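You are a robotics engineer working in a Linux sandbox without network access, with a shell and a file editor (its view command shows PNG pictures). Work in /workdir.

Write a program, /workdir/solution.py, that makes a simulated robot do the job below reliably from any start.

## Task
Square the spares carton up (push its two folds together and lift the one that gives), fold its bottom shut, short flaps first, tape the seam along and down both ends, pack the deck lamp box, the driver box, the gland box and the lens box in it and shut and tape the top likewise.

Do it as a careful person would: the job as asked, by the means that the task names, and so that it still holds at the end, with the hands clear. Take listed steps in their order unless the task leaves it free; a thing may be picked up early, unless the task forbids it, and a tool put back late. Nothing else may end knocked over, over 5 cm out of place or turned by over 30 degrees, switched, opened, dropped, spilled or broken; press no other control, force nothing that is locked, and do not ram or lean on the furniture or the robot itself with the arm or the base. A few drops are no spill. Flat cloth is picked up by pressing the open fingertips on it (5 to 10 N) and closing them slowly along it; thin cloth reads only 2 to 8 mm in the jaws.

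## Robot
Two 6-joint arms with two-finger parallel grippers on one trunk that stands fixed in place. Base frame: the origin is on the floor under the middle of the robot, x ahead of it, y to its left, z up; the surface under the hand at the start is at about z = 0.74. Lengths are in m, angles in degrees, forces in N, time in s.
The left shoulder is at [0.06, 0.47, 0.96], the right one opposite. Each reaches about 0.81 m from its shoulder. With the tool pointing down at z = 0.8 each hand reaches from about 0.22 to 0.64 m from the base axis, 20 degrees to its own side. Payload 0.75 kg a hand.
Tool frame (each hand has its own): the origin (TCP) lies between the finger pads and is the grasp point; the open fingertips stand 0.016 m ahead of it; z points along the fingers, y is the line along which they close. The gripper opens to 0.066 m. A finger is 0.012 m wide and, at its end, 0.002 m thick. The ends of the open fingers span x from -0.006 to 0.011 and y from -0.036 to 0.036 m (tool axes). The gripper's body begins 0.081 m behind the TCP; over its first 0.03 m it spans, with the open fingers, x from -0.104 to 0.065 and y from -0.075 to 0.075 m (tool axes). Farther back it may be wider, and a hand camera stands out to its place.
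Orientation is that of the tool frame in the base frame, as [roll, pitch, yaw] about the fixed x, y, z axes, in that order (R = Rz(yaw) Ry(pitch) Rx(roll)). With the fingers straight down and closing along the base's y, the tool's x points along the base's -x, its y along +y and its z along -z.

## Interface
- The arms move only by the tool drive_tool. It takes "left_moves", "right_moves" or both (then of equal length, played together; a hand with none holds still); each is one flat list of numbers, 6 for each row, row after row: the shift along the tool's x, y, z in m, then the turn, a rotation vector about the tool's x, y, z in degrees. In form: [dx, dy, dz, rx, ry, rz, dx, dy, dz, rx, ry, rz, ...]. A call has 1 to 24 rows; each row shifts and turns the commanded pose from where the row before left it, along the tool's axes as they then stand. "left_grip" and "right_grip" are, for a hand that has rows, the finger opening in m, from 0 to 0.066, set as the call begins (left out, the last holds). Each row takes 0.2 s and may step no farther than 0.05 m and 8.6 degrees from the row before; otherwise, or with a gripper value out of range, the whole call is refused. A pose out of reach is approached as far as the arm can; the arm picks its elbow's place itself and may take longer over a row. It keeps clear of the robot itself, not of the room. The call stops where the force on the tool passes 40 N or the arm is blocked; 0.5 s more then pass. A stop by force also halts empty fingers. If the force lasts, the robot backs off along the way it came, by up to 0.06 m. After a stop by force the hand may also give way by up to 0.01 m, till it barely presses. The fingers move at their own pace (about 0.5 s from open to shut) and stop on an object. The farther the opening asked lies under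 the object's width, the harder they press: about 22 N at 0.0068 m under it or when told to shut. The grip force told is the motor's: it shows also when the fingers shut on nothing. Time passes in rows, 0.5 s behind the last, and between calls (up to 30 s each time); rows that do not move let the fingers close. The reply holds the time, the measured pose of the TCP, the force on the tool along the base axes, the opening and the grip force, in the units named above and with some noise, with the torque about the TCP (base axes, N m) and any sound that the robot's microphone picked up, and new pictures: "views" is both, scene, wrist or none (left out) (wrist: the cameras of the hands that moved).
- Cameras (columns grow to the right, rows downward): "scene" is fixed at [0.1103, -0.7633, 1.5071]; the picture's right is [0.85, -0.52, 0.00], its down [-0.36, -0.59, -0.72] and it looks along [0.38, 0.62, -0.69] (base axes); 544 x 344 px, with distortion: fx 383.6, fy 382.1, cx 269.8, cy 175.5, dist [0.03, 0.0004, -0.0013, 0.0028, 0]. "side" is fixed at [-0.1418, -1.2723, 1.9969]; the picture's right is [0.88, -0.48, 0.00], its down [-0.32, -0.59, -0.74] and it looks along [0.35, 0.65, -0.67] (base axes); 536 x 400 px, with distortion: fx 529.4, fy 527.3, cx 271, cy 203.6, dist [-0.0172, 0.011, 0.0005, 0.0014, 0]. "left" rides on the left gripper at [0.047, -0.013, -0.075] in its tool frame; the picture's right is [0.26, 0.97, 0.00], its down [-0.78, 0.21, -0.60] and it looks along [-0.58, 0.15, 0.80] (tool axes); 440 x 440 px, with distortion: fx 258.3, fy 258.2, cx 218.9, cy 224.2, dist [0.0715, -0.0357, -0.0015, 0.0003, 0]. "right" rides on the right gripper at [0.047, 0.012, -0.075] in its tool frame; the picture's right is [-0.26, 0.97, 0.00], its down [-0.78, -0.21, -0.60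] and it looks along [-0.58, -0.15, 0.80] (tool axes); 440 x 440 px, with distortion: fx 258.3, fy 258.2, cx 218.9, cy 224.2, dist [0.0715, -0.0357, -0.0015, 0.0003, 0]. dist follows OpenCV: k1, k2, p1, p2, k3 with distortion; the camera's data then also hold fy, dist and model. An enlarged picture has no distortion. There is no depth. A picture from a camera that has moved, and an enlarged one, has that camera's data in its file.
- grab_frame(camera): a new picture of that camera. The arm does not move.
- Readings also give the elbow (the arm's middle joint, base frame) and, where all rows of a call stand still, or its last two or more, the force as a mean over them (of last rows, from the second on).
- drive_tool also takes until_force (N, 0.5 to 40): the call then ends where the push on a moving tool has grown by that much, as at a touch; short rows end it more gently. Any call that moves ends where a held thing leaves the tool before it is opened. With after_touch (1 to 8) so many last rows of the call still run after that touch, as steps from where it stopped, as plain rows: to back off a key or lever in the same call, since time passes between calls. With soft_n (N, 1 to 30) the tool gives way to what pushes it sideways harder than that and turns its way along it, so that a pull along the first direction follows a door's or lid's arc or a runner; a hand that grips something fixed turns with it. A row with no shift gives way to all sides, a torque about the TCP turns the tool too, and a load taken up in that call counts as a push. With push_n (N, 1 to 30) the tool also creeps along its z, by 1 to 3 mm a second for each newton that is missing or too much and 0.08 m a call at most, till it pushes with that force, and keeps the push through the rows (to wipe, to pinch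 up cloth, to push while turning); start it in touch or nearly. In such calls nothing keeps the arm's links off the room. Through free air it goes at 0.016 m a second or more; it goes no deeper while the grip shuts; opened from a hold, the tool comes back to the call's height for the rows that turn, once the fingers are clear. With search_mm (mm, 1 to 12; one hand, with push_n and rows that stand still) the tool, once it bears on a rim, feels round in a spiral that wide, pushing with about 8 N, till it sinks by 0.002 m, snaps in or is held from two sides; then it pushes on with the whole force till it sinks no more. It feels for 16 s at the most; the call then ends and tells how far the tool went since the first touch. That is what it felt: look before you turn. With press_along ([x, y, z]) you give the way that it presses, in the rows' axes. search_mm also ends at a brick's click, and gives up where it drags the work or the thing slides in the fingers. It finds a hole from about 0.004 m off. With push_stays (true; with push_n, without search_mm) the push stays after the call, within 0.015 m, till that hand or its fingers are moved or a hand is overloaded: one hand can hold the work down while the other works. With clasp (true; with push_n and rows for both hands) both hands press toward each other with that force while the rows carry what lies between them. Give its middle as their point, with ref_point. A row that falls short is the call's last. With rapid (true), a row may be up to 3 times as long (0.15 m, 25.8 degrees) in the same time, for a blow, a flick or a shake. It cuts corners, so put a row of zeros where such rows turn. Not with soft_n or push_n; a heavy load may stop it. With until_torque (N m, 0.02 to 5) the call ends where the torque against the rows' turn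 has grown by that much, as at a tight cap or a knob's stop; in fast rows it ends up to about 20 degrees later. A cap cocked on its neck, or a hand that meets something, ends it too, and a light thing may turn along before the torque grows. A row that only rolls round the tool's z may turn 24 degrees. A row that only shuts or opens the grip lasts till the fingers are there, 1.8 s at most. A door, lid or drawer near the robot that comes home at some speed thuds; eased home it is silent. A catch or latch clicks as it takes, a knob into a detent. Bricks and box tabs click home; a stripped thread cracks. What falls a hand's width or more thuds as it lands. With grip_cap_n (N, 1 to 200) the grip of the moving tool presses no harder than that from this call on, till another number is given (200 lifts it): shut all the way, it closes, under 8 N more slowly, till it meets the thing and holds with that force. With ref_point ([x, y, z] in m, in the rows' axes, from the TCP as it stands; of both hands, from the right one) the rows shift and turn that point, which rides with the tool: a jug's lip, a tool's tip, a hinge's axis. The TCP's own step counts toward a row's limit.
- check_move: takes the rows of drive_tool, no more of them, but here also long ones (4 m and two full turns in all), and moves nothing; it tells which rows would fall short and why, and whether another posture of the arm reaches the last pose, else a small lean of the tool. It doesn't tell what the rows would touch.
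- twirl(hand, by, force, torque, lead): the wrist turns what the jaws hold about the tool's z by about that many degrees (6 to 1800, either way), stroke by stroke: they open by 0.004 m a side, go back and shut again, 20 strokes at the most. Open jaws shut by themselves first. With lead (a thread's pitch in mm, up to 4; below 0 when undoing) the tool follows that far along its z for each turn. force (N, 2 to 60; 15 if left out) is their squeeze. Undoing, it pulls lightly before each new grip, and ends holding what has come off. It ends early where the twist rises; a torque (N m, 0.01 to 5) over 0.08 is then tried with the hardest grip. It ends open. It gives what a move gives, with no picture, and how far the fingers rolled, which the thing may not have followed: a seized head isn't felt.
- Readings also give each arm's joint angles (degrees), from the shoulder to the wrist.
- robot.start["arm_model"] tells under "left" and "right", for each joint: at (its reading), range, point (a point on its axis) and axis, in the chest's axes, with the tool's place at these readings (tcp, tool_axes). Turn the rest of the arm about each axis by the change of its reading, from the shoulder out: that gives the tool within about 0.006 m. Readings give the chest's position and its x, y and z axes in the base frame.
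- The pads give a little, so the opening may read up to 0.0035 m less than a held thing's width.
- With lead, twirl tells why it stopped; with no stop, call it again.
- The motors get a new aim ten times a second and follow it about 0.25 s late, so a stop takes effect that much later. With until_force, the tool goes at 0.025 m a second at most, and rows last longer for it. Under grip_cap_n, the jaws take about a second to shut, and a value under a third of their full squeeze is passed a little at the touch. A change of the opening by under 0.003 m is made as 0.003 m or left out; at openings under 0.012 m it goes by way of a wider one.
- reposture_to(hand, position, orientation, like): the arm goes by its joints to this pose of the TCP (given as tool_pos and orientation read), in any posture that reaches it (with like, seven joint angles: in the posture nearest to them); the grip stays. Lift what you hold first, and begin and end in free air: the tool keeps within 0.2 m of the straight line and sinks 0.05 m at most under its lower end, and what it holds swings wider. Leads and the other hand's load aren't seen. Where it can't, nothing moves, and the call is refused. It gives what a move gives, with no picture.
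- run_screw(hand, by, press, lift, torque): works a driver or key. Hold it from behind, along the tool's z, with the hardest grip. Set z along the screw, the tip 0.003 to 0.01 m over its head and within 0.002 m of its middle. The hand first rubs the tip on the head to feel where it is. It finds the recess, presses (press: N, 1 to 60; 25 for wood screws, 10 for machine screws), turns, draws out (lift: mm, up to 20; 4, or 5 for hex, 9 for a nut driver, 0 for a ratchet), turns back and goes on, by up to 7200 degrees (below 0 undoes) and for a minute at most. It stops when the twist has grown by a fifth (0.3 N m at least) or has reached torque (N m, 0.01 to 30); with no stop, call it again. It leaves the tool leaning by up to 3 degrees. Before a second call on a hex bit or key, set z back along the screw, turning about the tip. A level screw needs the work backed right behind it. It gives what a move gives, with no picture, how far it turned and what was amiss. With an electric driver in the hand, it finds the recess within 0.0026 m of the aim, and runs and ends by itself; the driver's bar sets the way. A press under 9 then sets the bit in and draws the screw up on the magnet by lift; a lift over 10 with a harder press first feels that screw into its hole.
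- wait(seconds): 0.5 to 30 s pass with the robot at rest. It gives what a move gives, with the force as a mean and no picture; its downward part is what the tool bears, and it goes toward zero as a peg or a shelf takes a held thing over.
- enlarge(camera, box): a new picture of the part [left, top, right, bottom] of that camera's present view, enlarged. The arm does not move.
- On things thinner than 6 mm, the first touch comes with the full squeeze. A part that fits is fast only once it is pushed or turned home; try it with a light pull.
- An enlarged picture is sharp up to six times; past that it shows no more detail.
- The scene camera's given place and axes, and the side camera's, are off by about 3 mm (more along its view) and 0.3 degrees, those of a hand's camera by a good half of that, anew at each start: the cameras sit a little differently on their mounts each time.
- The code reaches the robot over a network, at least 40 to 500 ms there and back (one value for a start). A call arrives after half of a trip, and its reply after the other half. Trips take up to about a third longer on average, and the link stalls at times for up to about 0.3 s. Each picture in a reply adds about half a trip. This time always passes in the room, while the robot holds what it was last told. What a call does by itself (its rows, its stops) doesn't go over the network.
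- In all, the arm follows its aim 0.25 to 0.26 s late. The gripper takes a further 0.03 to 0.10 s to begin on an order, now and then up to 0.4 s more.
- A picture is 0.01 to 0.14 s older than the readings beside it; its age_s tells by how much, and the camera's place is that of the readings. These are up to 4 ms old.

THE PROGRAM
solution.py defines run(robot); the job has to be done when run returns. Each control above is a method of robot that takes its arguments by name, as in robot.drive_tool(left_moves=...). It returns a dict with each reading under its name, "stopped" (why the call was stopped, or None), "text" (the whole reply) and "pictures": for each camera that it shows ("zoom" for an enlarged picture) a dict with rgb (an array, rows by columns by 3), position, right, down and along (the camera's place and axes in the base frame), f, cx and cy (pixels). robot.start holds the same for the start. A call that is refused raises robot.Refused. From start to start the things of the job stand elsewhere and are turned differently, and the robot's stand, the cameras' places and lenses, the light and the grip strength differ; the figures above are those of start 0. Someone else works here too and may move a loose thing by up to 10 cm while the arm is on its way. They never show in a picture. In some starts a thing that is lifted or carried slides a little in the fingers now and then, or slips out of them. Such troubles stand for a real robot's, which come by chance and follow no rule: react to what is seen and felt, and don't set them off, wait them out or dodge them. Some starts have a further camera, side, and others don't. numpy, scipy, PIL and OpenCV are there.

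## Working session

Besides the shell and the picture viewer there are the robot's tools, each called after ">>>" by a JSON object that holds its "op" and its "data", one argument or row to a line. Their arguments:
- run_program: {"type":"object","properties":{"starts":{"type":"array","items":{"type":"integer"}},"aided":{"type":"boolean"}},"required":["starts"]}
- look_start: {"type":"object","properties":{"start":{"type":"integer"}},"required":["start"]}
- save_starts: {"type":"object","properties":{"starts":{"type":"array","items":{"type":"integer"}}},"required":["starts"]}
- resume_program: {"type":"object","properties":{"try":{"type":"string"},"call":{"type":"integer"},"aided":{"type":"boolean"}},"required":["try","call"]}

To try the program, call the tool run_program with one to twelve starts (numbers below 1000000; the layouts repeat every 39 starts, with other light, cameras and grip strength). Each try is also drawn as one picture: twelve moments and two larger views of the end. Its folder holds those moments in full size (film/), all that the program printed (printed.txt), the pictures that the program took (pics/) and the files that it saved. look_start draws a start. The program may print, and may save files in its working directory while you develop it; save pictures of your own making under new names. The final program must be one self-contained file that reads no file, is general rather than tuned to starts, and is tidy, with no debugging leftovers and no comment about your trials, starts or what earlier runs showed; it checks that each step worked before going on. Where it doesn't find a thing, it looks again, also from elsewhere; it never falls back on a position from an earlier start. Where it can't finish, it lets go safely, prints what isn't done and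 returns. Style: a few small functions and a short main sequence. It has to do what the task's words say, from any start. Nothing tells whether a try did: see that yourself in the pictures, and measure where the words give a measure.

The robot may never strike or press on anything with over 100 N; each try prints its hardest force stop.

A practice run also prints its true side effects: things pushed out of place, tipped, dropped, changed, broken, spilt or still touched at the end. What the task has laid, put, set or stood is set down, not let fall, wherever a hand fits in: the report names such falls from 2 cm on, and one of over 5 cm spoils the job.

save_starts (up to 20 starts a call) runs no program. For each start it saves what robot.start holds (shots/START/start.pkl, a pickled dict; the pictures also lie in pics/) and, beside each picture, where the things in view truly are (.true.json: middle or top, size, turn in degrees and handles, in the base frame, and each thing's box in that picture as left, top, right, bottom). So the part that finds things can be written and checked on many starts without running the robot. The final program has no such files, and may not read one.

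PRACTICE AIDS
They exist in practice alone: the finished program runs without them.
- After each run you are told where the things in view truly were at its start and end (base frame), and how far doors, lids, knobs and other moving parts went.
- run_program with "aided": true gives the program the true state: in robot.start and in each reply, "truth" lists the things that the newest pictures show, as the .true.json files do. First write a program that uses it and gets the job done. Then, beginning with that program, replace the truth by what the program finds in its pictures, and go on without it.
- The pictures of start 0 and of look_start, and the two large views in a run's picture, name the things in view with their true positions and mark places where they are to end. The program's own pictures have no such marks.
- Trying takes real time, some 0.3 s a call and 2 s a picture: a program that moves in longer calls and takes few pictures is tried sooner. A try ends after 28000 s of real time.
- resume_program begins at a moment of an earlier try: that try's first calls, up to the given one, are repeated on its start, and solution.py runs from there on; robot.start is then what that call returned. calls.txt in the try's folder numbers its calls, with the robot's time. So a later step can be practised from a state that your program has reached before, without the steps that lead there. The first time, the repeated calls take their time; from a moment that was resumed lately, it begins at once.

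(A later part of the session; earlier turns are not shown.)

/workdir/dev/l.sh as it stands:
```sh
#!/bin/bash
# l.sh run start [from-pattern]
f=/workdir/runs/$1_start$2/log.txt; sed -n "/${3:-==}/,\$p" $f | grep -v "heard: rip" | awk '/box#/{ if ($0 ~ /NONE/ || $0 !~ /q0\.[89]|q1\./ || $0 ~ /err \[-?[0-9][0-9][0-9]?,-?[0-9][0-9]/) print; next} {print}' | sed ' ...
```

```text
truly, at the start (base frame, m): spares carton middle [0.431, -0.069, 0.742], turned -79.0 degrees; deck lamp box middle [0.382, 0.276, 0.761], turned -120.0 degrees; spares carton inside top [0.387, -0.077, 0.818], turned -79.0 degrees; driver box middle [0.554, 0.177, 0.755], turned 97.0 degrees; gland box middle [0.392, 0.177, 0.756], turned -95.0 degrees; lens box middle [0.588, 0.088, 0.753], turned 1.0 degrees; spares carton left bottom flap middle [0.341, -0.051, 0.748], turned to 0.0 degrees (shut 90.0, open 0.0); spares carton front bottom flap middle [0.344, -0.086, 0.742], turned to 0.0 degrees (shut 90.0, open 0.0); spares carton left wall middle [0.424, -0.034, 0.748], turned to 2.0 degrees (shut 90.0, open 0.0); spares carton back bottom flap middle [0.373, -0.233, 0.751], turned to 0.0 degrees (shut 90.0, open 0.0); spares carton back wall middle [0.46, -0.216, 0.751], turned to 178.0 degrees (shut 90.0, open 0.0); spares carton right bottom flap middle [0.384, -0.267, 0.744], turned to -0.0 degrees (shut 90.0, open 0.0); spares carton right wall middle [0.467, -0.251, 0.744], turned to 2.0 degrees (shut 90.0, open 0.0); spares carton left top flap middle [0.508, -0.018, 0.748], turned to 0.0 degrees (shut 90.0, open 0.0); spares carton front top flap middle [0.518, -0.052, 0.742], turned to 0.0 degrees (shut 90.0, open 0.0); spares carton back top flap middle [0.547, -0.199, 0.751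], turned to 0.0 degrees (shut 90.0, open 0.0)
truly, at the end (base frame, m): spares carton middle [0.444, -0.053, 0.792], turned -58.0 degrees; deck lamp box middle [0.407, -0.053, 0.767], turned -57.0 degrees; spares carton inside top [0.379, -0.094, 0.748], turned -58.0 degrees; driver box middle [0.425, -0.112, 0.762], turned -149.0 degrees; gland box middle [0.34, -0.092, 0.762], turned 122.0 degrees; lens box middle [0.366, -0.016, 0.76], turned 33.0 degrees; spares carton right top flap middle [0.418, -0.157, 0.839], turned to 90.0 degrees (shut 90.0, open 0.0); spares carton left top flap middle [0.34, -0.032, 0.839], turned to 90.0 degrees (shut 90.0, open 0.0); spares carton right wall middle [0.439, -0.189, 0.792], turned to 89.6 degrees (shut 90.0, open 0.0); spares carton left wall middle [0.32, 0.0, 0.792], turned to 89.6 degrees (shut 90.0, open 0.0); red tape gun middle [0.512, -0.511, 0.769], turned 24.0 degrees; spares carton back top flap middle [0.347, -0.115, 0.843], turned to 90.0 degrees (shut 90.0, open 0.0); spares carton front top flap middle [0.412, -0.073, 0.843], turned to 90.3 degrees (shut 90.0, open 0.0); spares carton left bottom flap middle [0.34, -0.032, 0.745], turned to 89.7 degrees (shut 90.0, open 0.0); spares carton back wall middle [0.315, -0.136, 0.792], turned to 90.4 degrees (shut 90.0, open 0.0); spares carton back bottom flap middle [0.347, -0.115, 0.742], turned to 90.0 degrees (shut 90.0, open 0.0)
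truly, parts that move: spares carton left bottom flap turns from 90 (shut) to 0 (open) degrees: 0 at the start, -11 to 140.2 on the way, 89.7 at the end; spares carton front bottom flap turns from 90 (shut) to 0 (open) degrees: 0 at the start, 0 to 90.3 on the way, 90 at the end; spares carton left wall turns from 90 (shut) to 0 (open) degrees: 2 at the start, 2 to 135 on the way, 89.6 at the end; spares carton back bottom flap turns from 90 (shut) to 0 (open) degrees: 0 at the start, 0 to 90.3 on the way, 90 at the end; spares carton back wall turns from 90 (shut) to 0 (open) degrees: 178 at the start, 45 to 178 on the way, 90.4 at the end; spares carton right bottom flap turns from 90 (shut) to 0 (open) degrees: -0 at the start, -10.7 to 146 on the way, 89.7 at the end; spares carton right wall turns from 90 (shut) to 0 (open) degrees: 2 at the start, 2 to 135 on the way, 89.6 at the end; spares carton left top flap turns from 90 (shut) to 0 (open) degrees: 0 at the start, -10.3 to 138.9 on the way, 90 at the end

start 153: the program ran to its end; ended at 855 s after 440 calls; force stops 1, the hardest at 42 N; side effects: none; picture: runs/082_start153/film.png
truly, at the start (base frame, m): spares carton middle [0.34, -0.165, 0.742], turned -66.0 degrees; deck lamp box middle [0.241, 0.052, 0.761], turned 103.0 degrees; spares carton inside top [0.3, -0.183, 0.818], turned -66.0 degrees; driver box middle [0.28, 0.209, 0.755], turned 161.0 degrees; gland box middle [0.494, 0.114, 0.756], turned 93.0 degrees; lens box middle [0.361, 0.1, 0.753], turned 151.0 degrees; spares carton back top flap middle [0.483, -0.264, 0.751], turned to 0.0 degrees (shut 90.0, open 0.0); spares carton back wall middle [0.402, -0.301, 0.751], turned to 178.0 degrees (shut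 90.0, open 0.0); spares carton back bottom flap middle [0.322, -0.338, 0.751], turned to 0.0 degrees (shut 90.0, open 0.0); spares carton front top flap middle [0.421, -0.128, 0.742], turned to 0.0 degrees (shut 90.0, open 0.0); spares carton left top flap middle [0.403, -0.098, 0.748], turned to 0.0 degrees (shut 90.0, open 0.0); spares carton left wall middle [0.326, -0.133, 0.748], turned to 2.0 degrees (shut 90.0, open 0.0); spares carton front bottom flap middle [0.26, -0.202, 0.742], turned to 0.0 degrees (shut 90.0, open 0.0); spares carton left bottom flap middle [0.249, -0.168, 0.748], turned to 0.0 degrees (shut 90.0, open 0.0); red tape gun middle [0.45, -0.536, 0.769], turned 16.0 degrees; leaflet middle [0.717, -0.128, 0.873], turned -91.0 degrees
truly, at the end (base frame, m): spares carton middle [0.407, -0.105, 0.792], turned -75.0 degrees; deck lamp box middle [0.362, -0.087, 0.767], turned -168.0 degrees; spares carton inside top [0.333, -0.125, 0.748], turned -75.0 degrees; driver box middle [0.368, -0.147, 0.761], turned -166.0 degrees; gland box middle [0.291, -0.112, 0.762], turned -76.0 degrees; lens box middle [0.336, -0.037, 0.76], turned -167.0 degrees; spares carton back top flap middle [0.259, -0.144, 0.881], turned to 1.4 degrees (shut 90.0, open 0.0); spares carton left top flap middle [0.314, -0.052, 0.849], turned to 75.8 degrees (shut 90.0, open 0.0); spares carton right top flap middle [0.351, -0.196, 0.841], turned to 87.3 degrees (shut 90.0, open 0.0); spares carton left wall middle [0.304, -0.016, 0.792], turned to 90.0 degrees (shut 90.0, open 0.0); spares carton front top flap middle [0.406, -0.106, 0.881], turned to 0.9 degrees (shut 90.0, open 0.0); spares carton back wall middle [0.258, -0.144, 0.793], turned to 90.0 degrees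 (shut 90.0, open 0.0); spares carton right wall middle [0.361, -0.233, 0.792], turned to 90.0 degrees (shut 90.0, open 0.0); spares carton left bottom flap middle [0.314, -0.053, 0.746], turned to 89.7 degrees (shut 90.0, open 0.0); spares carton right bottom flap middle [0.351, -0.196, 0.746], turned to 89.7 degrees (shut 90.0, open 0.0); spares carton back bottom flap middle [0.295, -0.134, 0.742], turned to 89.9 degrees (shut 90.0, open 0.0)
truly, parts that move: spares carton back top flap turns from 90 (shut) to 0 (open) degrees: 0 at the start, -0.7 to 12.5 on the way, 1.4 at the end; spares carton back wall turns from 90 (shut) to 0 (open) degrees: 178 at the start, 45 to 178 on the way, 90 at the end; spares carton back bottom flap turns from 90 (shut) to 0 (open) degrees: 0 at the start, 0 to 90.3 on the way, 89.9 at the end; spares carton front top flap turns from 90 (shut) to 0 (open) degrees: 0 at the start, -0.6 to 13.1 on the way, 0.9 at the end; spares carton left top flap turns from 90 (shut) to 0 (open) degrees: 0 at the start, -11.4 to 129 on the way, 75.8 at the end; spares carton left wall turns from 90 (shut) to 0 (open) degrees: 2 at the start, 2 to 135 on the way, 90 at the end; spares carton front bottom flap turns from 90 (shut) to 0 (open) degrees: 0 at the start, 0 to 90.3 on the way, 89.9 at the end; spares carton left bottom flap turns from 90 (shut) to 0 (open) degrees: 0 at the start, -11.2 to 141 on the way, 89.7 at the end
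Broke off: a move was cut short (stopped in row 2 (right hand): the force on the tool passed its limit at 42 N (the readings are from after the stop); the commanded pose is now the measured one).

start 121: the program ran to its end; ended at 817 s after 454 calls; force stops 1, the hardest at 41 N; side effects: none; picture: runs/082_start121/film.png
truly, at the start (base frame, m): spares carton middle [0.341, -0.141, 0.742], turned -110.0 degrees; deck lamp box middle [0.239, 0.1, 0.761], turned -5.0 degrees; spares carton inside top [0.299, -0.126, 0.818], turned -110.0 degrees; driver box middle [0.339, 0.1, 0.755], turned 49.0 degrees; gland box middle [0.426, 0.211, 0.756], turned -165.0 degrees; lens box middle [0.514, 0.025, 0.753], turned 22.0 degrees; spares carton front top flap middle [0.425, -0.172, 0.742], turned to 0.0 degrees (shut 90.0, open 0.0); spares carton left top flap middle [0.433, -0.138, 0.748], turned to 0.0 degrees (shut 90.0, open 0.0); spares carton left wall middle [0.353, -0.108, 0.748], turned to 2.0 degrees (shut 90.0, open 0.0); spares carton back wall middle [0.289, -0.282, 0.751], turned to 178.0 degrees (shut 90.0, open 0.0); spares carton back top flap middle [0.372, -0.313, 0.751], turned to 0.0 degrees (shut 90.0, open 0.0); spares carton front bottom flap middle [0.258, -0.11, 0.742], turned to 0.0 degrees (shut 90.0, open 0.0); spares carton left bottom flap middle [0.274, -0.079, 0.748], turned to 0.0 degrees (shut 90.0, open 0.0); spares carton right top flap middle [0.357, -0.344, 0.744], turned to -0.0 degrees (shut 90.0, open 0.0); spares carton right wall middle [0.277, -0.315, 0.744], turned to 2.0 degrees (shut 90.0, open 0.0); spares carton back bottom flap middle [0.206, -0.251, 0.751], turned to 0.0 degrees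 (shut 90.0, open 0.0)
truly, at the end (base frame, m): spares carton middle [0.399, -0.11, 0.792], turned -76.0 degrees; deck lamp box middle [0.354, -0.092, 0.767], turned 102.0 degrees; spares carton inside top [0.325, -0.129, 0.748], turned -76.0 degrees; driver box middle [0.356, -0.154, 0.762], turned -166.0 degrees; gland box middle [0.289, -0.116, 0.762], turned 104.0 degrees; lens box middle [0.329, -0.043, 0.76], turned 12.0 degrees; spares carton back top flap middle [0.251, -0.148, 0.881], turned to 1.4 degrees (shut 90.0, open 0.0); spares carton left top flap middle [0.306, -0.056, 0.849], turned to 75.8 degrees (shut 90.0, open 0.0); spares carton right top flap middle [0.343, -0.201, 0.843], turned to 84.0 degrees (shut 90.0, open 0.0); spares carton left wall middle [0.297, -0.021, 0.792], turned to 89.9 degrees (shut 90.0, open 0.0); spares carton front top flap middle [0.399, -0.11, 0.881], turned to 0.9 degrees (shut 90.0, open 0.0); spares carton right wall middle [0.352, -0.237, 0.792], turned to 89.9 degrees (shut 90.0, open 0.0); spares carton back wall middle [0.25, -0.148, 0.793], turned to 90.1 degrees (shut 90.0, open 0.0); spares carton left bottom flap middle [0.307, -0.058, 0.746], turned to 89.7 degrees (shut 90.0, open 0.0); spares carton right bottom flap middle [0.343, -0.2, 0.746], turned to 89.7 degrees (shut 90.0, open 0.0); spares carton back bottom flap middle [0.287, -0.139, 0.742], turned to 89.9 degrees (shut 90.0, open 0.0)
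truly, parts that move: spares carton front top flap turns from 90 (shut) to 0 (open) degrees: 0 at the start, -0.9 to 12.6 on the way, 0.9 at the end; spares carton left top flap turns from 90 (shut) to 0 (open) degrees: 0 at the start, -10.1 to 129.3 on the way, 75.8 at the end; spares carton left wall turns from 90 (shut) to 0 (open) degrees: 2 at the start, 2 to 135 on the way, 89.9 at the end; spares carton back wall turns from 90 (shut) to 0 (open) degrees: 178 at the start, 45 to 178 on the way, 90.1 at the end; spares carton back top flap turns from 90 (shut) to 0 (open) degrees: 0 at the start, -0.1 to 12.8 on the way, 1.4 at the end; spares carton front bottom flap turns from 90 (shut) to 0 (open) degrees: 0 at the start, 0 to 90.3 on the way, 89.9 at the end; spares carton left bottom flap turns from 90 (shut) to 0 (open) degrees: 0 at the start, -10.4 to 140 on the way, 89.7 at the end; spares carton right top flap turns from 90 (shut) to 0 (open) degrees: -0 at the start, -11.4 to 142.7 on the way, 84 at the end
Broke off: the fingers missed the driver box.
Broke off: a move was cut short (stopped in row 2 (right hand): the force on the tool passed its limit at 41 N (the readings are from after the stop); the commanded pose is now the measured one).

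start 149: the program ran to its end; ended at 450 s after 252 calls; force stops 0; side effects: none; picture: runs/082_start149/film.png
truly, at the start (base frame, m): spares carton middle [0.447, -0.157, 0.742], turned -83.0 degrees; deck lamp box middle [0.496, 0.138, 0.761], turned 96.0 degrees; spares carton inside top [0.403, -0.162, 0.818], turned -83.0 degrees; driver box middle [0.637, 0.247, 0.755], turned 37.0 degrees; gland box middle [0.405, 0.18, 0.756], turned -146.0 degrees; lens box middle [0.511, 0.032, 0.753], turned -110.0 degrees; spares carton front bottom flap middle [0.359, -0.168, 0.742], turned to 0.0 degrees (shut 90.0, open 0.0); spares carton left bottom flap middle [0.359, -0.133, 0.748], turned to 0.0 degrees (shut 90.0, open 0.0); spares carton back bottom flap middle [0.377, -0.317, 0.751], turned to 0.0 degrees (shut 90.0, open 0.0); spares carton left wall middle [0.443, -0.122, 0.748], turned to 2.0 degrees (shut 90.0, open 0.0); spares carton back wall middle [0.466, -0.306, 0.751], turned to 178.0 degrees (shut 90.0, open 0.0); spares carton right bottom flap middle [0.386, -0.351, 0.744], turned to -0.0 degrees (shut 90.0, open 0.0); spares carton right wall middle [0.47, -0.341, 0.744], turned to 2.0 degrees (shut 90.0, open 0.0); spares carton left top flap middle [0.527, -0.112, 0.748], turned to 0.0 degrees (shut 90.0, open 0.0); spares carton front top flap middle [0.535, -0.146, 0.742], turned to 0.0 degrees (shut 90.0, open 0.0); spares carton back top flap middle [0.554, -0.295, 0.751], turned to 0.0 degrees (shut 90.0, open 0.0)
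truly, at the end (base frame, m): spares carton middle [0.292, -0.148, 0.866], turned -64.0 degrees; deck lamp box middle [0.492, 0.281, 0.761], turned -1.0 degrees; spares carton inside top [0.361, -0.114, 0.911], turned -64.0 degrees; driver box middle [0.345, 0.279, 0.755], turned -91.0 degrees; gland box middle [0.424, 0.263, 0.756], turned -161.0 degrees; lens box middle [0.555, 0.287, 0.753], turned -109.0 degrees; spares carton front bottom flap middle [0.306, -0.141, 0.952], turned to 23.9 degrees (shut 90.0, open 0.0); spares carton left bottom flap middle [0.328, -0.051, 0.915], turned to 87.5 degrees (shut 90.0, open 0.0); spares carton left wall middle [0.313, -0.016, 0.866], turned to 87.9 degrees (shut 90.0, open 0.0); spares carton right bottom flap middle [0.396, -0.182, 0.917], turned to 84.7 degrees (shut 90.0, open 0.0); spares carton back bottom flap middle [0.427, -0.087, 0.955], turned to 7.8 degrees (shut 90.0, open 0.0); spares carton right wall middle [0.411, -0.217, 0.866], turned to 87.9 degrees (shut 90.0, open 0.0); spares carton left top flap middle [0.313, -0.016, 0.782], turned to 0.6 degrees (shut 90.0, open 0.0); spares carton back wall middle [0.432, -0.085, 0.866], turned to 92.1 degrees (shut 90.0, open 0.0); spares carton front top flap middle [0.292, -0.148, 0.778], turned to 1.0 degrees (shut 90.0, open 0.0); spares carton right top flap middle [0.411, -0.217, 0.782], turned to -0.0 degrees (shut 90.0, open 0.0)
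truly, parts that move: spares carton front bottom flap turns from 90 (shut) to 0 (open) degrees: 0 at the start, 0 to 56.4 on the way, 23.9 at the end; spares carton left bottom flap turns from 90 (shut) to 0 (open) degrees: 0 at the start, -11.2 to 146.3 on the way, 87.5 at the end; spares carton back bottom flap turns from 90 (shut) to 0 (open) degrees: 0 at the start, 0 to 21.6 on the way, 7.8 at the end; spares carton left wall turns from 90 (shut) to 0 (open) degrees: 2 at the start, 2 to 135 on the way, 87.9 at the end; spares carton back wall turns from 90 (shut) to 0 (open) degrees: 178 at the start, 45 to 178 on the way, 92.1 at the end; spares carton right bottom flap turns from 90 (shut) to 0 (open) degrees: -0 at the start, -11.2 to 139.7 on the way, 84.7 at the end; spares carton right wall turns from 90 (shut) to 0 (open) degrees: 2 at the start, 2 to 135 on the way, 87.9 at the end; spares carton left top flap turns from 90 (shut) to 0 (open) degrees: 0 at the start, 0 to 0.6 on the way, 0.6 at the end
Broke off: the fingers missed the gland box.
```

```bash
cd /workdir; for s in 155 154 153 121; do echo "--- $s"; dev/l.sh 082 $s "== pack_boxes" | tail -12; done
```

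```text
--- 155
  carton#422 3 [336,-112] 116.4 [85 85  0  9] q0.91 err [4,-1] -0.1 | bbf 90 btf 6 fbf 90 lbf 90 ltf 77 rbf 90 rtf 88 rw 89
 >#422 t791 carry
  carton#432 3 [323,-122] 105.1 [85 85 -1  7] q0.94 err [2,1] 0.1 | bbf 90 btf 6 fbf 90 lbf 90 ltf 77 rbf 90 rtf 88 rw 89
 >#432 t807 carry
  carton#442 3 [326,-122] 104.6 [85 85 -1  7] q0.92 err [3,0] -0.1 | bbf 90 btf 6 fbf 90 lbf 90 ltf 77 rbf 90 rtf 88 rw 89
 >#442 t823 carry
  carton#452 3 [326,-123] 104.3 [85 85 -1  7] q0.94 err [3,0] 0.1 | bbf 90 btf 6 fbf 90 lbf 90 ltf 76 rbf 90 rtf 88 rw 89
 >#452 t839 carry
  carton#462 3 [328,-121] 104.7 [85 85 -1  7] q0.93 err [4,1] -0.0 | bbf 90 btf 6 fbf 90 lbf 90 ltf 76 rbf 90 rtf 88 rw 89
 >#462 t855 carry
  carton#472 3 [329,-120] 104.5 [85 85 -1  7] q0.92 err [3,1] -0.2 | bbf 90 btf 6 fbf 90 lbf 90 ltf 76 rbf 90 rtf 87 rw 89
s fold_shut bring <run_path>.Failed: the carton couldn't be slid into place 
--- 154
  carton#453 3 [333,-105] 115.6 [85 85 -1  1] q0.92 err [0,2] 0.4 | bbf 90 fbf 90 lbf 90 ltf 76 rbf 90 rtf 88 rw 90
 >#453 t850 carry
  carton#463 3 [329,-121] 105.8 [85 85 -1  2] q0.93 err [0,2] 0.5 | bbf 90 fbf 90 lbf 90 ltf 76 rbf 90 rtf 88 rw 90
 >#463 t865 carry
  carton#473 3 [329,-122] 104.9 [85 85 -1  2] q0.94 err [0,2] 0.4 | bbf 90 fbf 90 lbf 90 ltf 76 rbf 90 rtf 87 rw 90
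 >#473 t880 carry
  carton#483 3 [330,-122] 105.0 [85 85 -1  2] q0.94 err [0,2] 0.4 | bbf 90 fbf 90 lbf 90 ltf 76 rbf 90 rtf 87 rw 90
 >#483 t895 carry
  carton#493 3 [331,-122] 104.9 [85 85 -1  2] q0.93 err [0,2] 0.3 | bbf 90 fbf 90 lbf 90 ltf 76 rbf 90 rtf 87 rw 90
 >#493 t911 carry
  carton#503 3 [332,-121] 104.8 [85 85 -1  2] q0.92 err [0,3] 0.3 | bbf 90 fbf 90 lbf 90 ltf 76 rbf 90 rtf 87 rw 90
s fold_shut bring <run_path>.Failed: the carton couldn't be slid into place 
--- 153
  carton#387 3 [338,-100] 118.8 [85 85 -1  0] q0.92 err [1,3] 0.2 | bbf 90 fbf 90 lbf 90 ltf 76 rbf 90 rtf 88 rw 90
 >#387 t770 carry
  carton#397 3 [333,-120] 106.5 [85 85 -1  1] q0.92 err [2,4] 0.6 | bbf 90 fbf 90 lbf 90 ltf 76 rbf 90 rtf 88 rw 90
 >#397 t788 carry
  carton#407 3 [333,-121] 104.8 [85 85 -1  1] q0.94 err [2,4] 0.6 | bbf 90 fbf 90 lbf 90 ltf 76 rbf 90 rtf 87 rw 90
 >#407 t805 carry
  carton#417 3 [332,-121] 104.9 [85 85 -2  2] q0.93 err [1,4] 0.4 | bbf 90 fbf 90 lbf 90 ltf 76 rbf 90 rtf 87 rw 90
 >#417 t822 carry
  carton#427 3 [334,-121] 104.9 [85 85 -1  1] q0.93 err [2,4] 0.4 | bbf 90 fbf 90 lbf 90 ltf 76 rbf 90 rtf 87 rw 90
 >#427 t838 carry
  carton#437 3 [334,-120] 105.0 [85 85 -2  1] q0.95 err [2,4] 0.3 | bbf 90 fbf 90 lbf 90 ltf 76 rbf 90 rtf 87 rw 90
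s fold_shut bring <run_path>.Failed: the carton couldn't be slid into place 
--- 121
  carton#401 3 [330,-103] 116.5 [85 85 -2 42] q0.85 err [0,5] -0.1 | bbf 90 fbf 90 lbf 90 ltf 76 rbf 90 rtf 84 rw 90
 >#401 t739 carry
  carton#411 3 [325,-125] 105.9 [85 85 -2  3] q0.93 err [3,3] 0.9 | bbf 90 fbf 90 lbf 90 ltf 76 rbf 90 rtf 84 rw 90
 >#411 t754 carry
  carton#421 3 [326,-126] 105.1 [85 85 -2  2] q0.95 err [3,3] 0.9 | bbf 90 fbf 90 lbf 90 ltf 76 rbf 90 rtf 84 rw 90
 >#421 t770 carry
  carton#431 3 [326,-127] 105.1 [85 85 -2  2] q0.96 err [3,3] 0.9 | bbf 90 fbf 90 lbf 90 ltf 76 rbf 90 rtf 84 rw 90
 >#431 t785 carry
  carton#441 3 [327,-126] 105.3 [85 85 -2  2] q0.94 err [3,3] 1.0 | bbf 90 fbf 90 lbf 90 ltf 76 rbf 90 rtf 84 rw 90
 >#441 t801 carry
  carton#451 3 [328,-126] 105.0 [85 85 -2  2] q0.95 err [3,3] 0.8 | bbf 90 fbf 90 lbf 90 ltf 76 rbf 90 rtf 84 rw 90
s fold_shut bring <run_path>.Failed: the carton couldn't be slid into place 
```

```bash
cd /workdir; for s in 135 149 132; do echo "--- $s"; dev/l.sh 082 $s "== turn_over" | tail -22; done; echo; dev/l.sh 082 129; dev/l.sh 082 151 | tail -14
```

```text
--- 135
== turn_over after call 152 t 232.0
 >#152 t232 tumble
  carton#165 1 [342,-49] 87.6 [10 -1  0  1] q0.91 err [0,-7] -1.1 | rw 89
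== bring after call 165 t 261.4
 >#165 t261 slide
  carton#174 1 [315,-126] 112.8 [8 3 0 0] q0.85 err [0,-8] -1.2 | rw 89
== fold_shut after call 174 t 275.8
 >#174 t276 fold_short_flaps
  carton#184 1 [315,-127] 113.0 [85 85 -2 -1] q0.85 err [1,-6] -1.1 | lbf 86 rbf 84 rw 88
 >#184 t298 fold_long_flaps
  carton#205 1 [284,-146] 106.7 [85 85  0 29] q0.86 err [0,-5] -1.4 | fbf 28 lbf 86 rbf 84 rw 89
 >#205 t332 carry
  carton#215 1 [277,-136] 102.0 [85 85 -1 28] q0.91 err [0,-5] -1.4 | fbf 28 lbf 86 rbf 83 rw 89
 >#215 t346 carry
  carton#225 1 [278,-135] 102.4 [85 85 -1 28] q0.89 err [0,-5] -1.3 | fbf 28 lbf 86 rbf 83 rw 89
 >#225 t360 carry
  carton#235 1 [279,-135] 102.5 [85 85 -1 28] q0.91 err [-1,-5] -1.3 | fbf 28 lbf 86 rbf 83 rw 89
 >#235 t375 carry
  carton#245 1 [280,-135] 102.4 [85 85 -1 28] q0.91 err [0,-5] -1.3 | fbf 28 lbf 86 rbf 83 rw 89
 >#245 t389 carry
  carton#255 1 [279,-135] 102.8 [85 85 -1 28] q0.88 err [0,-5] -1.2 | fbf 28 lbf 86 rbf 83 rw 89
s fold_shut bring <run_path>.Failed: the carton couldn't be slid into place 
--- 149
== turn_over after call 147 t 254.9
 >#147 t255 tumble
  carton#160 1 [398,-51] 88.5 [ 8  4 -2  1] q0.93 err [0,6] 1.3 | rw 91
== bring after call 160 t 286.4
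 >#160 t286 slide
  carton#169 1 [377,-109] 120.1 [ 5  7  1 -1] q0.77 err [3,2] 0.1 | rw 90
== fold_shut after call 169 t 302.8
 >#169 t303 fold_short_flaps
  carton#179 1 [380,-110] 120.7 [85 85 -2 -2] q0.85 err [5,4] 0.3 | lbf 87 rbf 82 rw 90
 >#179 t328 fold_long_flaps
  carton#201 1 [343,-137] 121.7 [85 85  7 23] q0.77 err [2,3] 0.4 | bbf 8 fbf 24 lbf 88 rbf 85 rw 88
 >#201 t365 carry
  carton#211 1 [363,-119] 115.6 [85 85  7 23] q0.81 err [2,3] 0.5 | bbf 8 fbf 24 lbf 88 rbf 85 rw 88
 >#211 t382 carry
  carton#221 1 [362,-114] 116.5 [85 85  6 23] q0.84 err [2,3] 0.5 | bbf 8 fbf 24 lbf 88 rbf 85 rw 88
 >#221 t400 carry
  carton#231 1 [365,-117] 115.9 [85 85  7 24] q0.79 err [2,4] 0.5 | bbf 8 fbf 24 lbf 88 rbf 85 rw 88
 >#231 t416 carry
  carton#241 1 [363,-113] 116.3 [85 85  6 23] q0.84 err [3,3] 0.6 | bbf 8 fbf 24 lbf 88 rbf 85 rw 88
 >#241 t434 carry
  carton#251 1 [365,-113] 116.7 [85 85  6 23] q0.80 err [3,3] 0.7 | bbf 8 fbf 24 lbf 88 rbf 85 rw 88
s fold_shut bring <run_path>.Failed: the carton couldn't be slid into place 
--- 132
== turn_over after call 141 t 213.8
 >#141 t214 tumble
s turn_over <lambda> _ see_carton <run_path>.Failed: the carton wasn't found 

== s_cal after call 0 t 0.0
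s_cal calibrate <run_path>.Failed: the flat carton wasn't found 
  CLEAR a thing is no longer where it was seen
  box#139 lens  NONE [0.447, 0.285, 0.753]
 >#141 t244 park deck lamp box
  CLEAR a thing is no longer where it was seen
  box#152 lens  NONE [0.447, 0.285, 0.753]
 >#154 t267 park deck lamp box
  CLEAR a thing is no longer where it was seen
  box#165 lens  NONE [0.447, 0.285, 0.753]
 >#167 t292 park deck lamp box
  CLEAR a thing is no longer where it was seen
  box#178 lens  NONE [0.447, 0.285, 0.753]
 >#180 t315 park deck lamp box
  CLEAR a thing is no longer where it was seen
s_park park_boxes <run_path>.Failed: the boxes couldn't be put aside 
```

```bash
cd /workdir; for s in 155 154 153 121 146 139; do echo "--- $s"; grep -v "heard: rip\|box#" runs/082_start$s/log.txt | awk '/== fold_shut/{n++} n==2' | head -8 | cut -c1-250; done; cat /tmp/h.py
```

```text
--- 155
== fold_shut after call 394 t 739.9
 >#394 t740 fold_short_flaps
  carton#404 3 [315,-122] 111.0 [85 85 -2  1] q0.91 err [4,-1] -0.2 | bbf 90 fbf 90 lbf 90 ltf 77 rbf 90 rtf 88 rw 89
 >#404 t763 fold_long_flaps
#413 L[395,-80,901] e[0,0,0] F[0,1,0] w0 R[258,-141,893] e[0,0,0] F[-2,-1,2] w0 stopped in row 1 (right hand): the force on the tool passed its limit at 40 N (the readings are from after the stop); the commanded pose is now the measured one | bbf 90 
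  CLEAR a move was cut short (stopped in row 1 (right hand): the force on the tool passed its limit at 40 N (the readings are from after the stop); the commanded pose is now the measured one)
  carton#422 3 [336,-112] 116.4 [85 85  0  9] q0.91 err [4,-1] -0.1 | bbf 90 btf 6 fbf 90 lbf 90 ltf 77 rbf 90 rtf 88 rw 89
 >#422 t791 carry
--- 154
== fold_shut after call 425 t 799.2
 >#425 t799 fold_short_flaps
  carton#435 3 [317,-123] 111.3 [85 85 -3  1] q0.94 err [0,1] 0.3 | bbf 90 fbf 90 lbf 90 ltf 76 rbf 90 rtf 88 rw 90
 >#435 t822 fold_long_flaps
#444 L[395,-80,902] e[0,0,0] F[-2,5,-1] w0 R[261,-149,904] e[0,0,0] F[-2,0,1] w0 stopped in row 2 (right hand): the force on the tool passed its limit at 40 N (the readings are from after the stop); the commanded pose is now the measured one | bbf 90
  CLEAR a move was cut short (stopped in row 2 (right hand): the force on the tool passed its limit at 40 N (the readings are from after the stop); the commanded pose is now the measured one)
  carton#453 3 [333,-105] 115.6 [85 85 -1  1] q0.92 err [0,2] 0.4 | bbf 90 fbf 90 lbf 90 ltf 76 rbf 90 rtf 88 rw 90
 >#453 t850 carry
--- 153
== fold_shut after call 359 t 715.6
 >#359 t716 fold_short_flaps
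  carton#369 3 [317,-124] 111.5 [85 85 -3  0] q0.95 err [2,2] 0.6 | bbf 90 fbf 90 lbf 90 ltf 76 rbf 90 rtf 88 rw 90
 >#369 t740 fold_long_flaps
#378 L[396,-80,903] e[0,0,0] F[1,3,1] w0 R[260,-151,906] e[0,0,0] F[0,1,2] w0 stopped in row 2 (right hand): the force on the tool passed its limit at 42 N (the readings are from after the stop); the commanded pose is now the measured one | bbf 90 bt
  CLEAR a move was cut short (stopped in row 2 (right hand): the force on the tool passed its limit at 42 N (the readings are from after the stop); the commanded pose is now the measured one)
  carton#387 3 [338,-100] 118.8 [85 85 -1  0] q0.92 err [1,3] 0.2 | bbf 90 fbf 90 lbf 90 ltf 76 rbf 90 rtf 88 rw 90
 >#387 t770 carry
--- 121
== fold_shut after call 373 t 688.6
 >#373 t689 fold_short_flaps
  carton#383 3 [317,-125] 111.5 [85 85 -3  2] q0.95 err [3,3] 0.6 | bbf 90 fbf 90 lbf 90 ltf 76 rbf 90 rtf 84 rw 90
 >#383 t711 fold_long_flaps
#392 L[393,-80,901] e[0,0,0] F[-2,4,-1] w0 R[259,-151,907] e[0,0,0] F[0,0,4] w0 stopped in row 2 (right hand): the force on the tool passed its limit at 41 N (the readings are from after the stop); the commanded pose is now the measured one | bbf 90 
  CLEAR a move was cut short (stopped in row 2 (right hand): the force on the tool passed its limit at 41 N (the readings are from after the stop); the commanded pose is now the measured one)
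  carton#401 3 [330,-103] 116.5 [85 85 -2 42] q0.85 err [0,5] -0.1 | bbf 90 fbf 90 lbf 90 ltf 76 rbf 90 rtf 84 rw 90
 >#401 t739 carry
--- 146
== fold_shut after call 360 t 654.1
 >#360 t654 fold_short_flaps
  carton#370 3 [316,-123] 110.9 [85 85 -2  1] q0.93 err [5,4] 0.6 | bbf 90 fbf 90 lbf 90 ltf 86 rbf 90 rtf 85 rw 89
 >#370 t678 fold_long_flaps
  carton#391 3 [318,-120] 110.8 [84 85 53 54] q0.96 err [4,4] 0.3 | bbf 90 btf 51 fbf 90 ftf 53 lbf 90 ltf 88 rbf 90 rtf 88 rw 89
== tape after call 391 t 712.6
  gun#393  [357,-586] 10 q0.85 err [2,3] 1
 >#393 t716 take_gun
--- 139
== fold_shut after call 352 t 637.4
 >#352 t637 fold_short_flaps
  carton#362 3 [382,-107] 121.3 [85 85 -1 -1] q0.91 err [7,-2] -0.5 | bbf 90 fbf 90 lbf 90 ltf 82 rbf 90 rtf 88 rw 90
 >#362 t660 fold_long_flaps
  carton#385 3 [387,-103] 122.9 [85 85 54 53] q0.94 err [6,-2] -0.2 | bbf 90 btf 52 fbf 90 ftf 53 lbf 90 ltf 87 rbf 90 rtf 88 rw 90
== tape after call 385 t 696.5
  gun#387  [520,-507] 25 q0.91 err [4,1] -0
 >#387 t700 take_gun
import sys,pickle,numpy as np
exec(open('/workdir/dev/lab.py').read())
H=pickle.load(open('/workdir/runs/'+sys.argv[1]+'/hist.pkl','rb'))
a,b=int(sys.argv[2]),int(sys.argv[3]); I=lambda v,s=1:str(np.round(np.array(v)*s).astype(int).tolist()).replace(' ','')
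last=None
for e in H:
    if a<=e['n']<=b and e['n']!=last:
        last=e['n']; o=[]
        for h in e['used']:
            A=e['arms'][h]; p=corrected(h,e['q'][h],A['errors'],(np.array(e[h]),np.eye(3)))[0]
            o.append('%s%s e%s F%s'%(h[0].upper(),I(p,1e3),I(p-A['goal'][0],1e3),I(e['F'][h][:3])))
        for n in sys.argv[4:]:
            for k,t in e['T'].items():
                if k.startswith(n): o.append('%s%s%s'%(''.join(w[0] for w in k.split()),I(t['centre'],1e3),' %.0f'%t['now'] if 'now' in t else ' y%d t%d'%(t['yaw'],t['tilt'])))
        print(e['n'],'%.0f'%e['t'],*o)
```

```bash
cd /workdir; for f in runs/07[5-8]*/log.txt runs/082*/log.txt; do x=$(grep -E "^    (lens|deck|glan|driv) \[" $f | tr -s ' ' | tr '\n' ' '); [ -n "$x" ] && echo "$(echo $f | cut -d/ -f2) $x"; done; cat /tmp/c1.py; cat dev/chk.py
```

```text
076_start26  lens [79,30,20] -2 0  deck [28,42,27] -2 6  glan [22,-33,22] 0 5  driv [-38,30,22] 0 0 
076_start38  lens [77,30,20] -2 0  deck [26,41,27] -2 6  glan [20,-29,22] -1 5  driv [-38,29,22] -1 0 
078_start13  lens [78,29,20] -1 0  deck [27,43,27] -3 6  glan [22,-30,22] 0 5  driv [-34,30,22] 0 9 
078_start40  lens [79,30,20] -1 0  deck [28,43,27] -3 6  glan [23,-30,22] 2 5  driv [-38,30,22] -1 0 
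078_start48  lens [77,29,20] -1 0  deck [26,40,27] -2 6  glan [23,-32,22] 0 6  driv [-37,31,22] -1 0 
082_start121  lens [80,26,20] -3 0  deck [29,38,27] -4 6  glan [21,-32,22] -1 5  driv [-34,23,22] -1 9 
082_start134  lens [59,28,20] 0 0  deck [10,36,24] 1 0  glan [11,-30,22] 0 4  driv [-75,30,22] -1 0 
082_start139  lens [73,31,20] 1 0  deck [21,45,27] 2 5  glan [23,-33,22] -1 5  driv [-40,29,22] -1 0 
082_start146  lens [79,26,20] -2 0  deck [29,38,27] -2 6  glan [23,-36,22] -1 5  driv [-37,30,22] -1 0 
082_start153  lens [80,25,20] -2 0  deck [29,38,27] -3 6  glan [23,-37,22] 0 5  driv [-32,28,22] -1 8 
082_start154  lens [82,30,20] -3 0  deck [30,39,27] -4 7  glan [23,-34,22] -2 5  driv [-33,29,22] -1 8 
082_start155  lens [81,30,20] -2 0  deck [29,40,27] -3 6  glan [23,-33,22] 0 6  driv [-34,29,22] -1 9 
exec(open('/workdir/dev/chk.py').read())
e=float(sys.argv[1]); P=Places(e)
b=Fake(); O={'boxes':PARKED}
if e<0.19: O['leaf']=leaflet()
def do(tag,f,*a,**obs):
    try: f(b,*a)
    except Failed as e: print(tag,'FAILED',e,'k',b.k)
    b.notes=[n.split('[')[0] for n in b.notes]; b.report(tag,{**O,**obs},lim=0.012) if b.S else 0
A=Carton(LYING,*P.squaring,-90); do('watch',watch,A); do('square',square_up,A);do('watch',watch,A); do('tumble',tumble,A,P.bottom_up)
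B=Carton(BOTTOM_UP,*P.bottom_up); do('watch',watch,B,c=solid(B,0.254))
do('slide',slide,B,P.taping); B=Carton(BOTTOM_UP,*P.taping); do('watch',watch,B,c=solid(B,0.254))
def seam(b,B):
    G=vec(0.26+e,-0.6,15); take_gun(b,G); lay_tape(b,B)
def shut(B):
    do('short',fold_short_flaps,B,c=shell(B,0,B.rim+0.076,False)); do('watch',watch,B,c=solid(B,B.rim+0.076))
    do('long',fold_long_flaps,B,c=solid(B,B.rim)); do('watch',watch,B,c=solid(B,B.rim+0.054))
    do('tape',seam,B); do('watch',watch,B,c=solid(B,B.rim)); do('watch_tape',watch_tape,B,c=solid(B,B.rim))
shut(B)
do('tumble',tumble,B,P.on_side); C=Carton(ON_SIDE,*P.on_side); do('watch',watch,C,c=solid(C,0.154,0.09,-0.037))
do('tumble',tumble,C,P.upright); D=Carton(UPRIGHT,*P.upright); do('watch',watch,D,c=solid(D,0.18)); do('slide',slide,D,P.packing); D=Carton(UPRIGHT,*P.packing); do('watch',watch,D,c=solid(D,0.18))
b.travel(right=[HOME['right']]); O={}
def pk(b,n,*a): b.travel(left=[nearest_viewing_pose('left',vec(0.36,0.25,TABLE),-45,62,0.48)]); pack(b,n,*a)
for n,x in zip(BOXES,P.parking[0]+vec(0,0.24,0.08,0.16)): do('pack',pk,n,vec(x,0.285,90),D,wall=shell(D,0,0.103),flap=shell(D,0.103,0.179))
for az,el in ((-60, 88), (-20, 82), (-80, 80)):
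    v=nearest_viewing_pose('left',D.at(0,0,0.03),az,el,0.44); print('inside',v[0]+v[1]@vec(0.047,-0.013,-0.075)-D.at(0,0,0.03))
do('watch',watch,D,c=solid(D,0.18))
do('slide',slide,D,P.taping); D=Carton(UPRIGHT,*P.taping); do('watch',watch,D,c=solid(D,0.18))
shut(D)
import sys
for f in ('core','sight','survey','things','find','steps','job','body'): exec(open('/workdir/dev/%s.py'%f).read())
sys.path.insert(0,'/workdir/dev'); from lay import things
from scipy.spatial import cKDTree
np.set_printoptions(precision=3,suppress=True,linewidth=170)
class R0:
    class Refused(Exception): pass
_HP={}
def hp(w):
    w=round(w,3)
    if w not in _HP: _HP[w]=hand_points(w,0.012)
    return _HP[w]
def ring(c,r,h):
    return np.array([[c[0]+r*cos(a),c[1]+r*sin(a),z] for a in range(0,360,20) for z in (-h,0,h)])
GUNP=np.vstack([ring((0.034,0.0095),0.053,0.027),ring((0.1415,-0.05),0.011,0.027),box_points((-0.1535,-0.024,-0.029,-0.007,-0.017,0.017),0.015),box_points((0.08,0.14,-0.05,-0.02,-0.027,0.027),0.015)])
def capsule(a,b,r):
    d=unit(b-a); e=unit(np.cross(d,vec(0.3,0.2,0.9))); f=np.cross(d,e)
    return np.array([a+(b-a)*s+r*(e*cos(k)+f*sin(k)) for s in np.linspace(0,1,14) for k in range(0,360,45)])
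def boxdist(P,c,R,half):
    d=np.abs((P-c)@R)-half
    return (np.linalg.norm(np.maximum(d,0),axis=1)+np.minimum(d.max(1),0)).min()
class Fake(Rig):
    def __init__(s):
        s.robot=R0; s.arms={}; s.w={h:OPEN for h in HANDS}; s.S=[]; s.gun=None; s.t=0; s.obs={}; s.k=0; s.notes=[]
        for h in HANDS:
            a=Arm.__new__(Arm); a.hand=h; a.load=NO_LOAD; a.taken_from=None; a.errors=np.zeros(12); a.way=np.zeros(6); a.sure=True
            a.q=best_posture(h,[HOME[h]])[1]; a.sent=a.command(HOME[h],a.q); s.arms[h]=a
        s.heard='rip'; s.reading={'stopped':None,'text':'','right_gripper_force':27}
    def at(s,h): return s.goal(h)
    def force(s,h): return np.zeros(3)
    def width(s,h): return s.w[h]
    def rec(s,q=None):
        qq={h:s.arms[h].q.copy() for h in HANDS}; qq.update(q or {})
        s.S.append((qq,dict(s.w),s.gun if s.arms['right'].load[0] else None,s.k))
    def rows_to(s,c): s.rec(); return super().rows_to(c)
    def move(s,**k):
        s.k+=1; s.w.update(k.get('grips') or {}); return super().move(**k)
    def strain(s,h): return vec(max(0.752+0.016-s.goal(h)[0][2],0)/0.004,0)
    def call(s,name,**k):
        if name=='drive_tool': s.t+=0.8+0.2*max(len(v) for n,v in k.items() if 'moves' in n)/6
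        if name=='wait': s.t+=k['seconds']
        if name=='reposture_to':
            h=k['hand']; q=np.delete(k['like'],2); q0=s.arms[h].q; s.k+=1; s.t+=3; s.notes.append('jump %s k%d %s'%(h[0],s.k,(q-q0).round()))
            for x in np.linspace(q0,q,int(np.abs(q-q0).max()/6)+2): s.rec({h:x})
        return s.reading
    def report(s,tag,obs={},show=True,lim=0.02):
        res={}
        def put(n,v,k):
            if n not in res or v<res[n][0]: res[n]=(v,k)
        for q,w,gun,k in s.S:
            PP={}
            for h in HANDS:
                e,wr,p,_,_,R=chain(h,q[h]); H=hp(w[h]); body=H[:,2]<-0.03
                parts={h[0].upper()+'tip':H[~body]@R.T+p,h[0].upper()+'hand':H[body]@R.T+p,h[0].upper()+'arm':np.vstack([capsule(e,wr,0.04),capsule((e+SHOULDER[h])/2,e,0.04)])}
                if h=='right' and gun is not None: parts['gun']=((GUNP-gun[0])@gun[1])@R.T+p
                PP[h]=parts
                put(h[0]+' joint',min((q[h]-JOINT_LOW).min(),(JOINT_HIGH-q[h]).min())/1000,k); put(h[0]+' reach',REACH-norm(wr-SHOULDER[h]),k)
                for n,pts in parts.items():
                    put(n+'-table',pts[:,2].min()-TABLE,k)
                    put(n+'-platform',boxdist(pts,vec(-0.12,0,0.79),np.eye(3),vec(0.3,0.65,0.04)),k)
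                    for on,bs in obs.items():
                        for b in bs: put(n+'-'+on,boxdist(pts,*b),k)
            for ln,lp in PP['left'].items():
                tr=cKDTree(lp)
                for rn,rp in PP['right'].items(): put(ln+'/'+rn,tr.query(rp)[0].min(),k)
        o=['%s %.0f@%d'%(n,v*1e3,k) for n,(v,k) in res.items() if v<lim]
        if show: print('%-10s t%.0f'%(tag,s.t),'; '.join(o),*s.notes)
        s.S=[]; s.k=0; s.t=0; s.notes=[]; return res
def leaflet(x=0.465,y=-0.242,yaw=-7.3):
    R=spin(Z*yaw)@spin(Y*30); return [(vec(x,y,TABLE)+R@vec(0.02,0,0.15),R,vec(0.02,0.21,0.15))]
def static(b,h,poses,gun=None):
    m,q=best_posture(h,poses)
    if m==-360: return False
    b.gun=gun; b.arms['right'].load=(0.43,np.zeros(3)) if gun else NO_LOAD
    for p in poses: q=nearest_posture(h,p,q); b.rec({h:q})
    return m
def solid(c,h,half_w=0.077,w0=0): return [(c.at(0,w0,h/2),np.column_stack([c.along,-c.across,Z]),vec(0.113,half_w,h/2))]
def shell(c,lo,hi,ends=True):
    R=np.column_stack([c.along,-c.across,Z]); m=(lo+hi)/2; hh=(hi-lo)/2
    return [(c.at(0,s*0.086,m),R,vec(0.113,0.012,hh)) for s in (1,-1)]+[(c.at(s*0.122,0,m),R,vec(0.012,0.076,hh)) for s in (1,-1) if ends]
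PARKED=[(vec(0.4,0.285,0.761),np.eye(3),vec(0.15,0.044,0.021))]
HELD=[(vec(-0.048,-0.018,-0.008),aim(0,105,180))]
def see_held_gun(rig,c):
    rig.travel(left=[nearest_viewing_pose('left',rig.at("right")[0]-0.04*Z,c.az+180,35,0.45)]); rig.gun=HELD[0]; return rig.gun
def close_in(rig,hand,place,spot,grasp_at,lift):
    g=grasp_at(place)
    if g is None: raise Failed('no grasp')
    rig.travel(**{hand:[hover(g),up(g,0.05),g,up(g,lift)]}); rig.move(**{hand:[up(g,0.05),g]},step=0.025,grips={hand:OPEN}); return g
def take_box(rig,name,place,grasp_at,lift):
    g=close_in(rig,'left',place,None,partial(grasp_at,name),lift); rig.w['left']=BOXES[name][1]; rig.move(left=up(g,lift)); return g
def take_gun(rig,place):
    g=close_in(rig,'right',place,None,on_gun,0.15); rig.w['right']=0.022; rig.gun=GUN_GRASP; rig.arms['right'].taken_from=g; rig.arms['right'].load=(0.43,np.zeros(3)); rig.move(right=lifted(g))
def watch(b,c): b.travel(**{h:[nearest_viewing_pose(h,c.at(0,0,0.1),58*MIRROR[h],50,0.43)] for h in HANDS}); b.w={h:OPEN for h in HANDS}
def log(*a): pass
Roller.place=lambda s:(max(s.row[0]-0.008,-0.126),max(s.row[1],0.005) if abs(s.row[0])<0.11 and abs(s.row[2])<20 else s.row[1])
_go=Roller.go
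def _go2(s,*r,**k):
    if s.row[0]>0.105 and s.row[2]>70 and s.row[1]<0:
        s.rig.gun=(s.rig.gun[0],spin(Z*15)@HELD[0][1]); s.rig.w['right']=0.022+(0.005 if s.row[0]<0.095 else 0)
    _go(s,*r,**k); return s.row[0]>-0.118
Roller.go=_go2
_hf=hold_flaps
def hold_flaps(r,c):
    try: _hf(r,c)
    except Failed: pass
def off_seam(v,c,p): return 0.0
Fake.look=lambda s,c:None
def watch_tape(b,c):
    P={'left':nearest_viewing_pose('left',c.at(0,0,c.rim),c.az-180,45,0.44),'right':nearest_viewing_pose('right',c.at(0,0,c.rim),c.az-10,45,0.44)}
    for h,p in P.items():
        d=c.at(0,0,c.rim)-(p[0]+p[1]@vec(0.047,0.012*MIRROR[h],-0.075)); b.notes.append('%s az%+.0f el%.0f d%.2f'%(h,wrap(azimuth(d)-c.az,180),np.degrees(np.arcsin(-unit(d)[2])),norm(d)))
    b.travel(**{h:[p] for h,p in P.items()})
def mm(v): return str(np.round(np.array(v)*1e3).astype(int).tolist()).replace(" ","")
```

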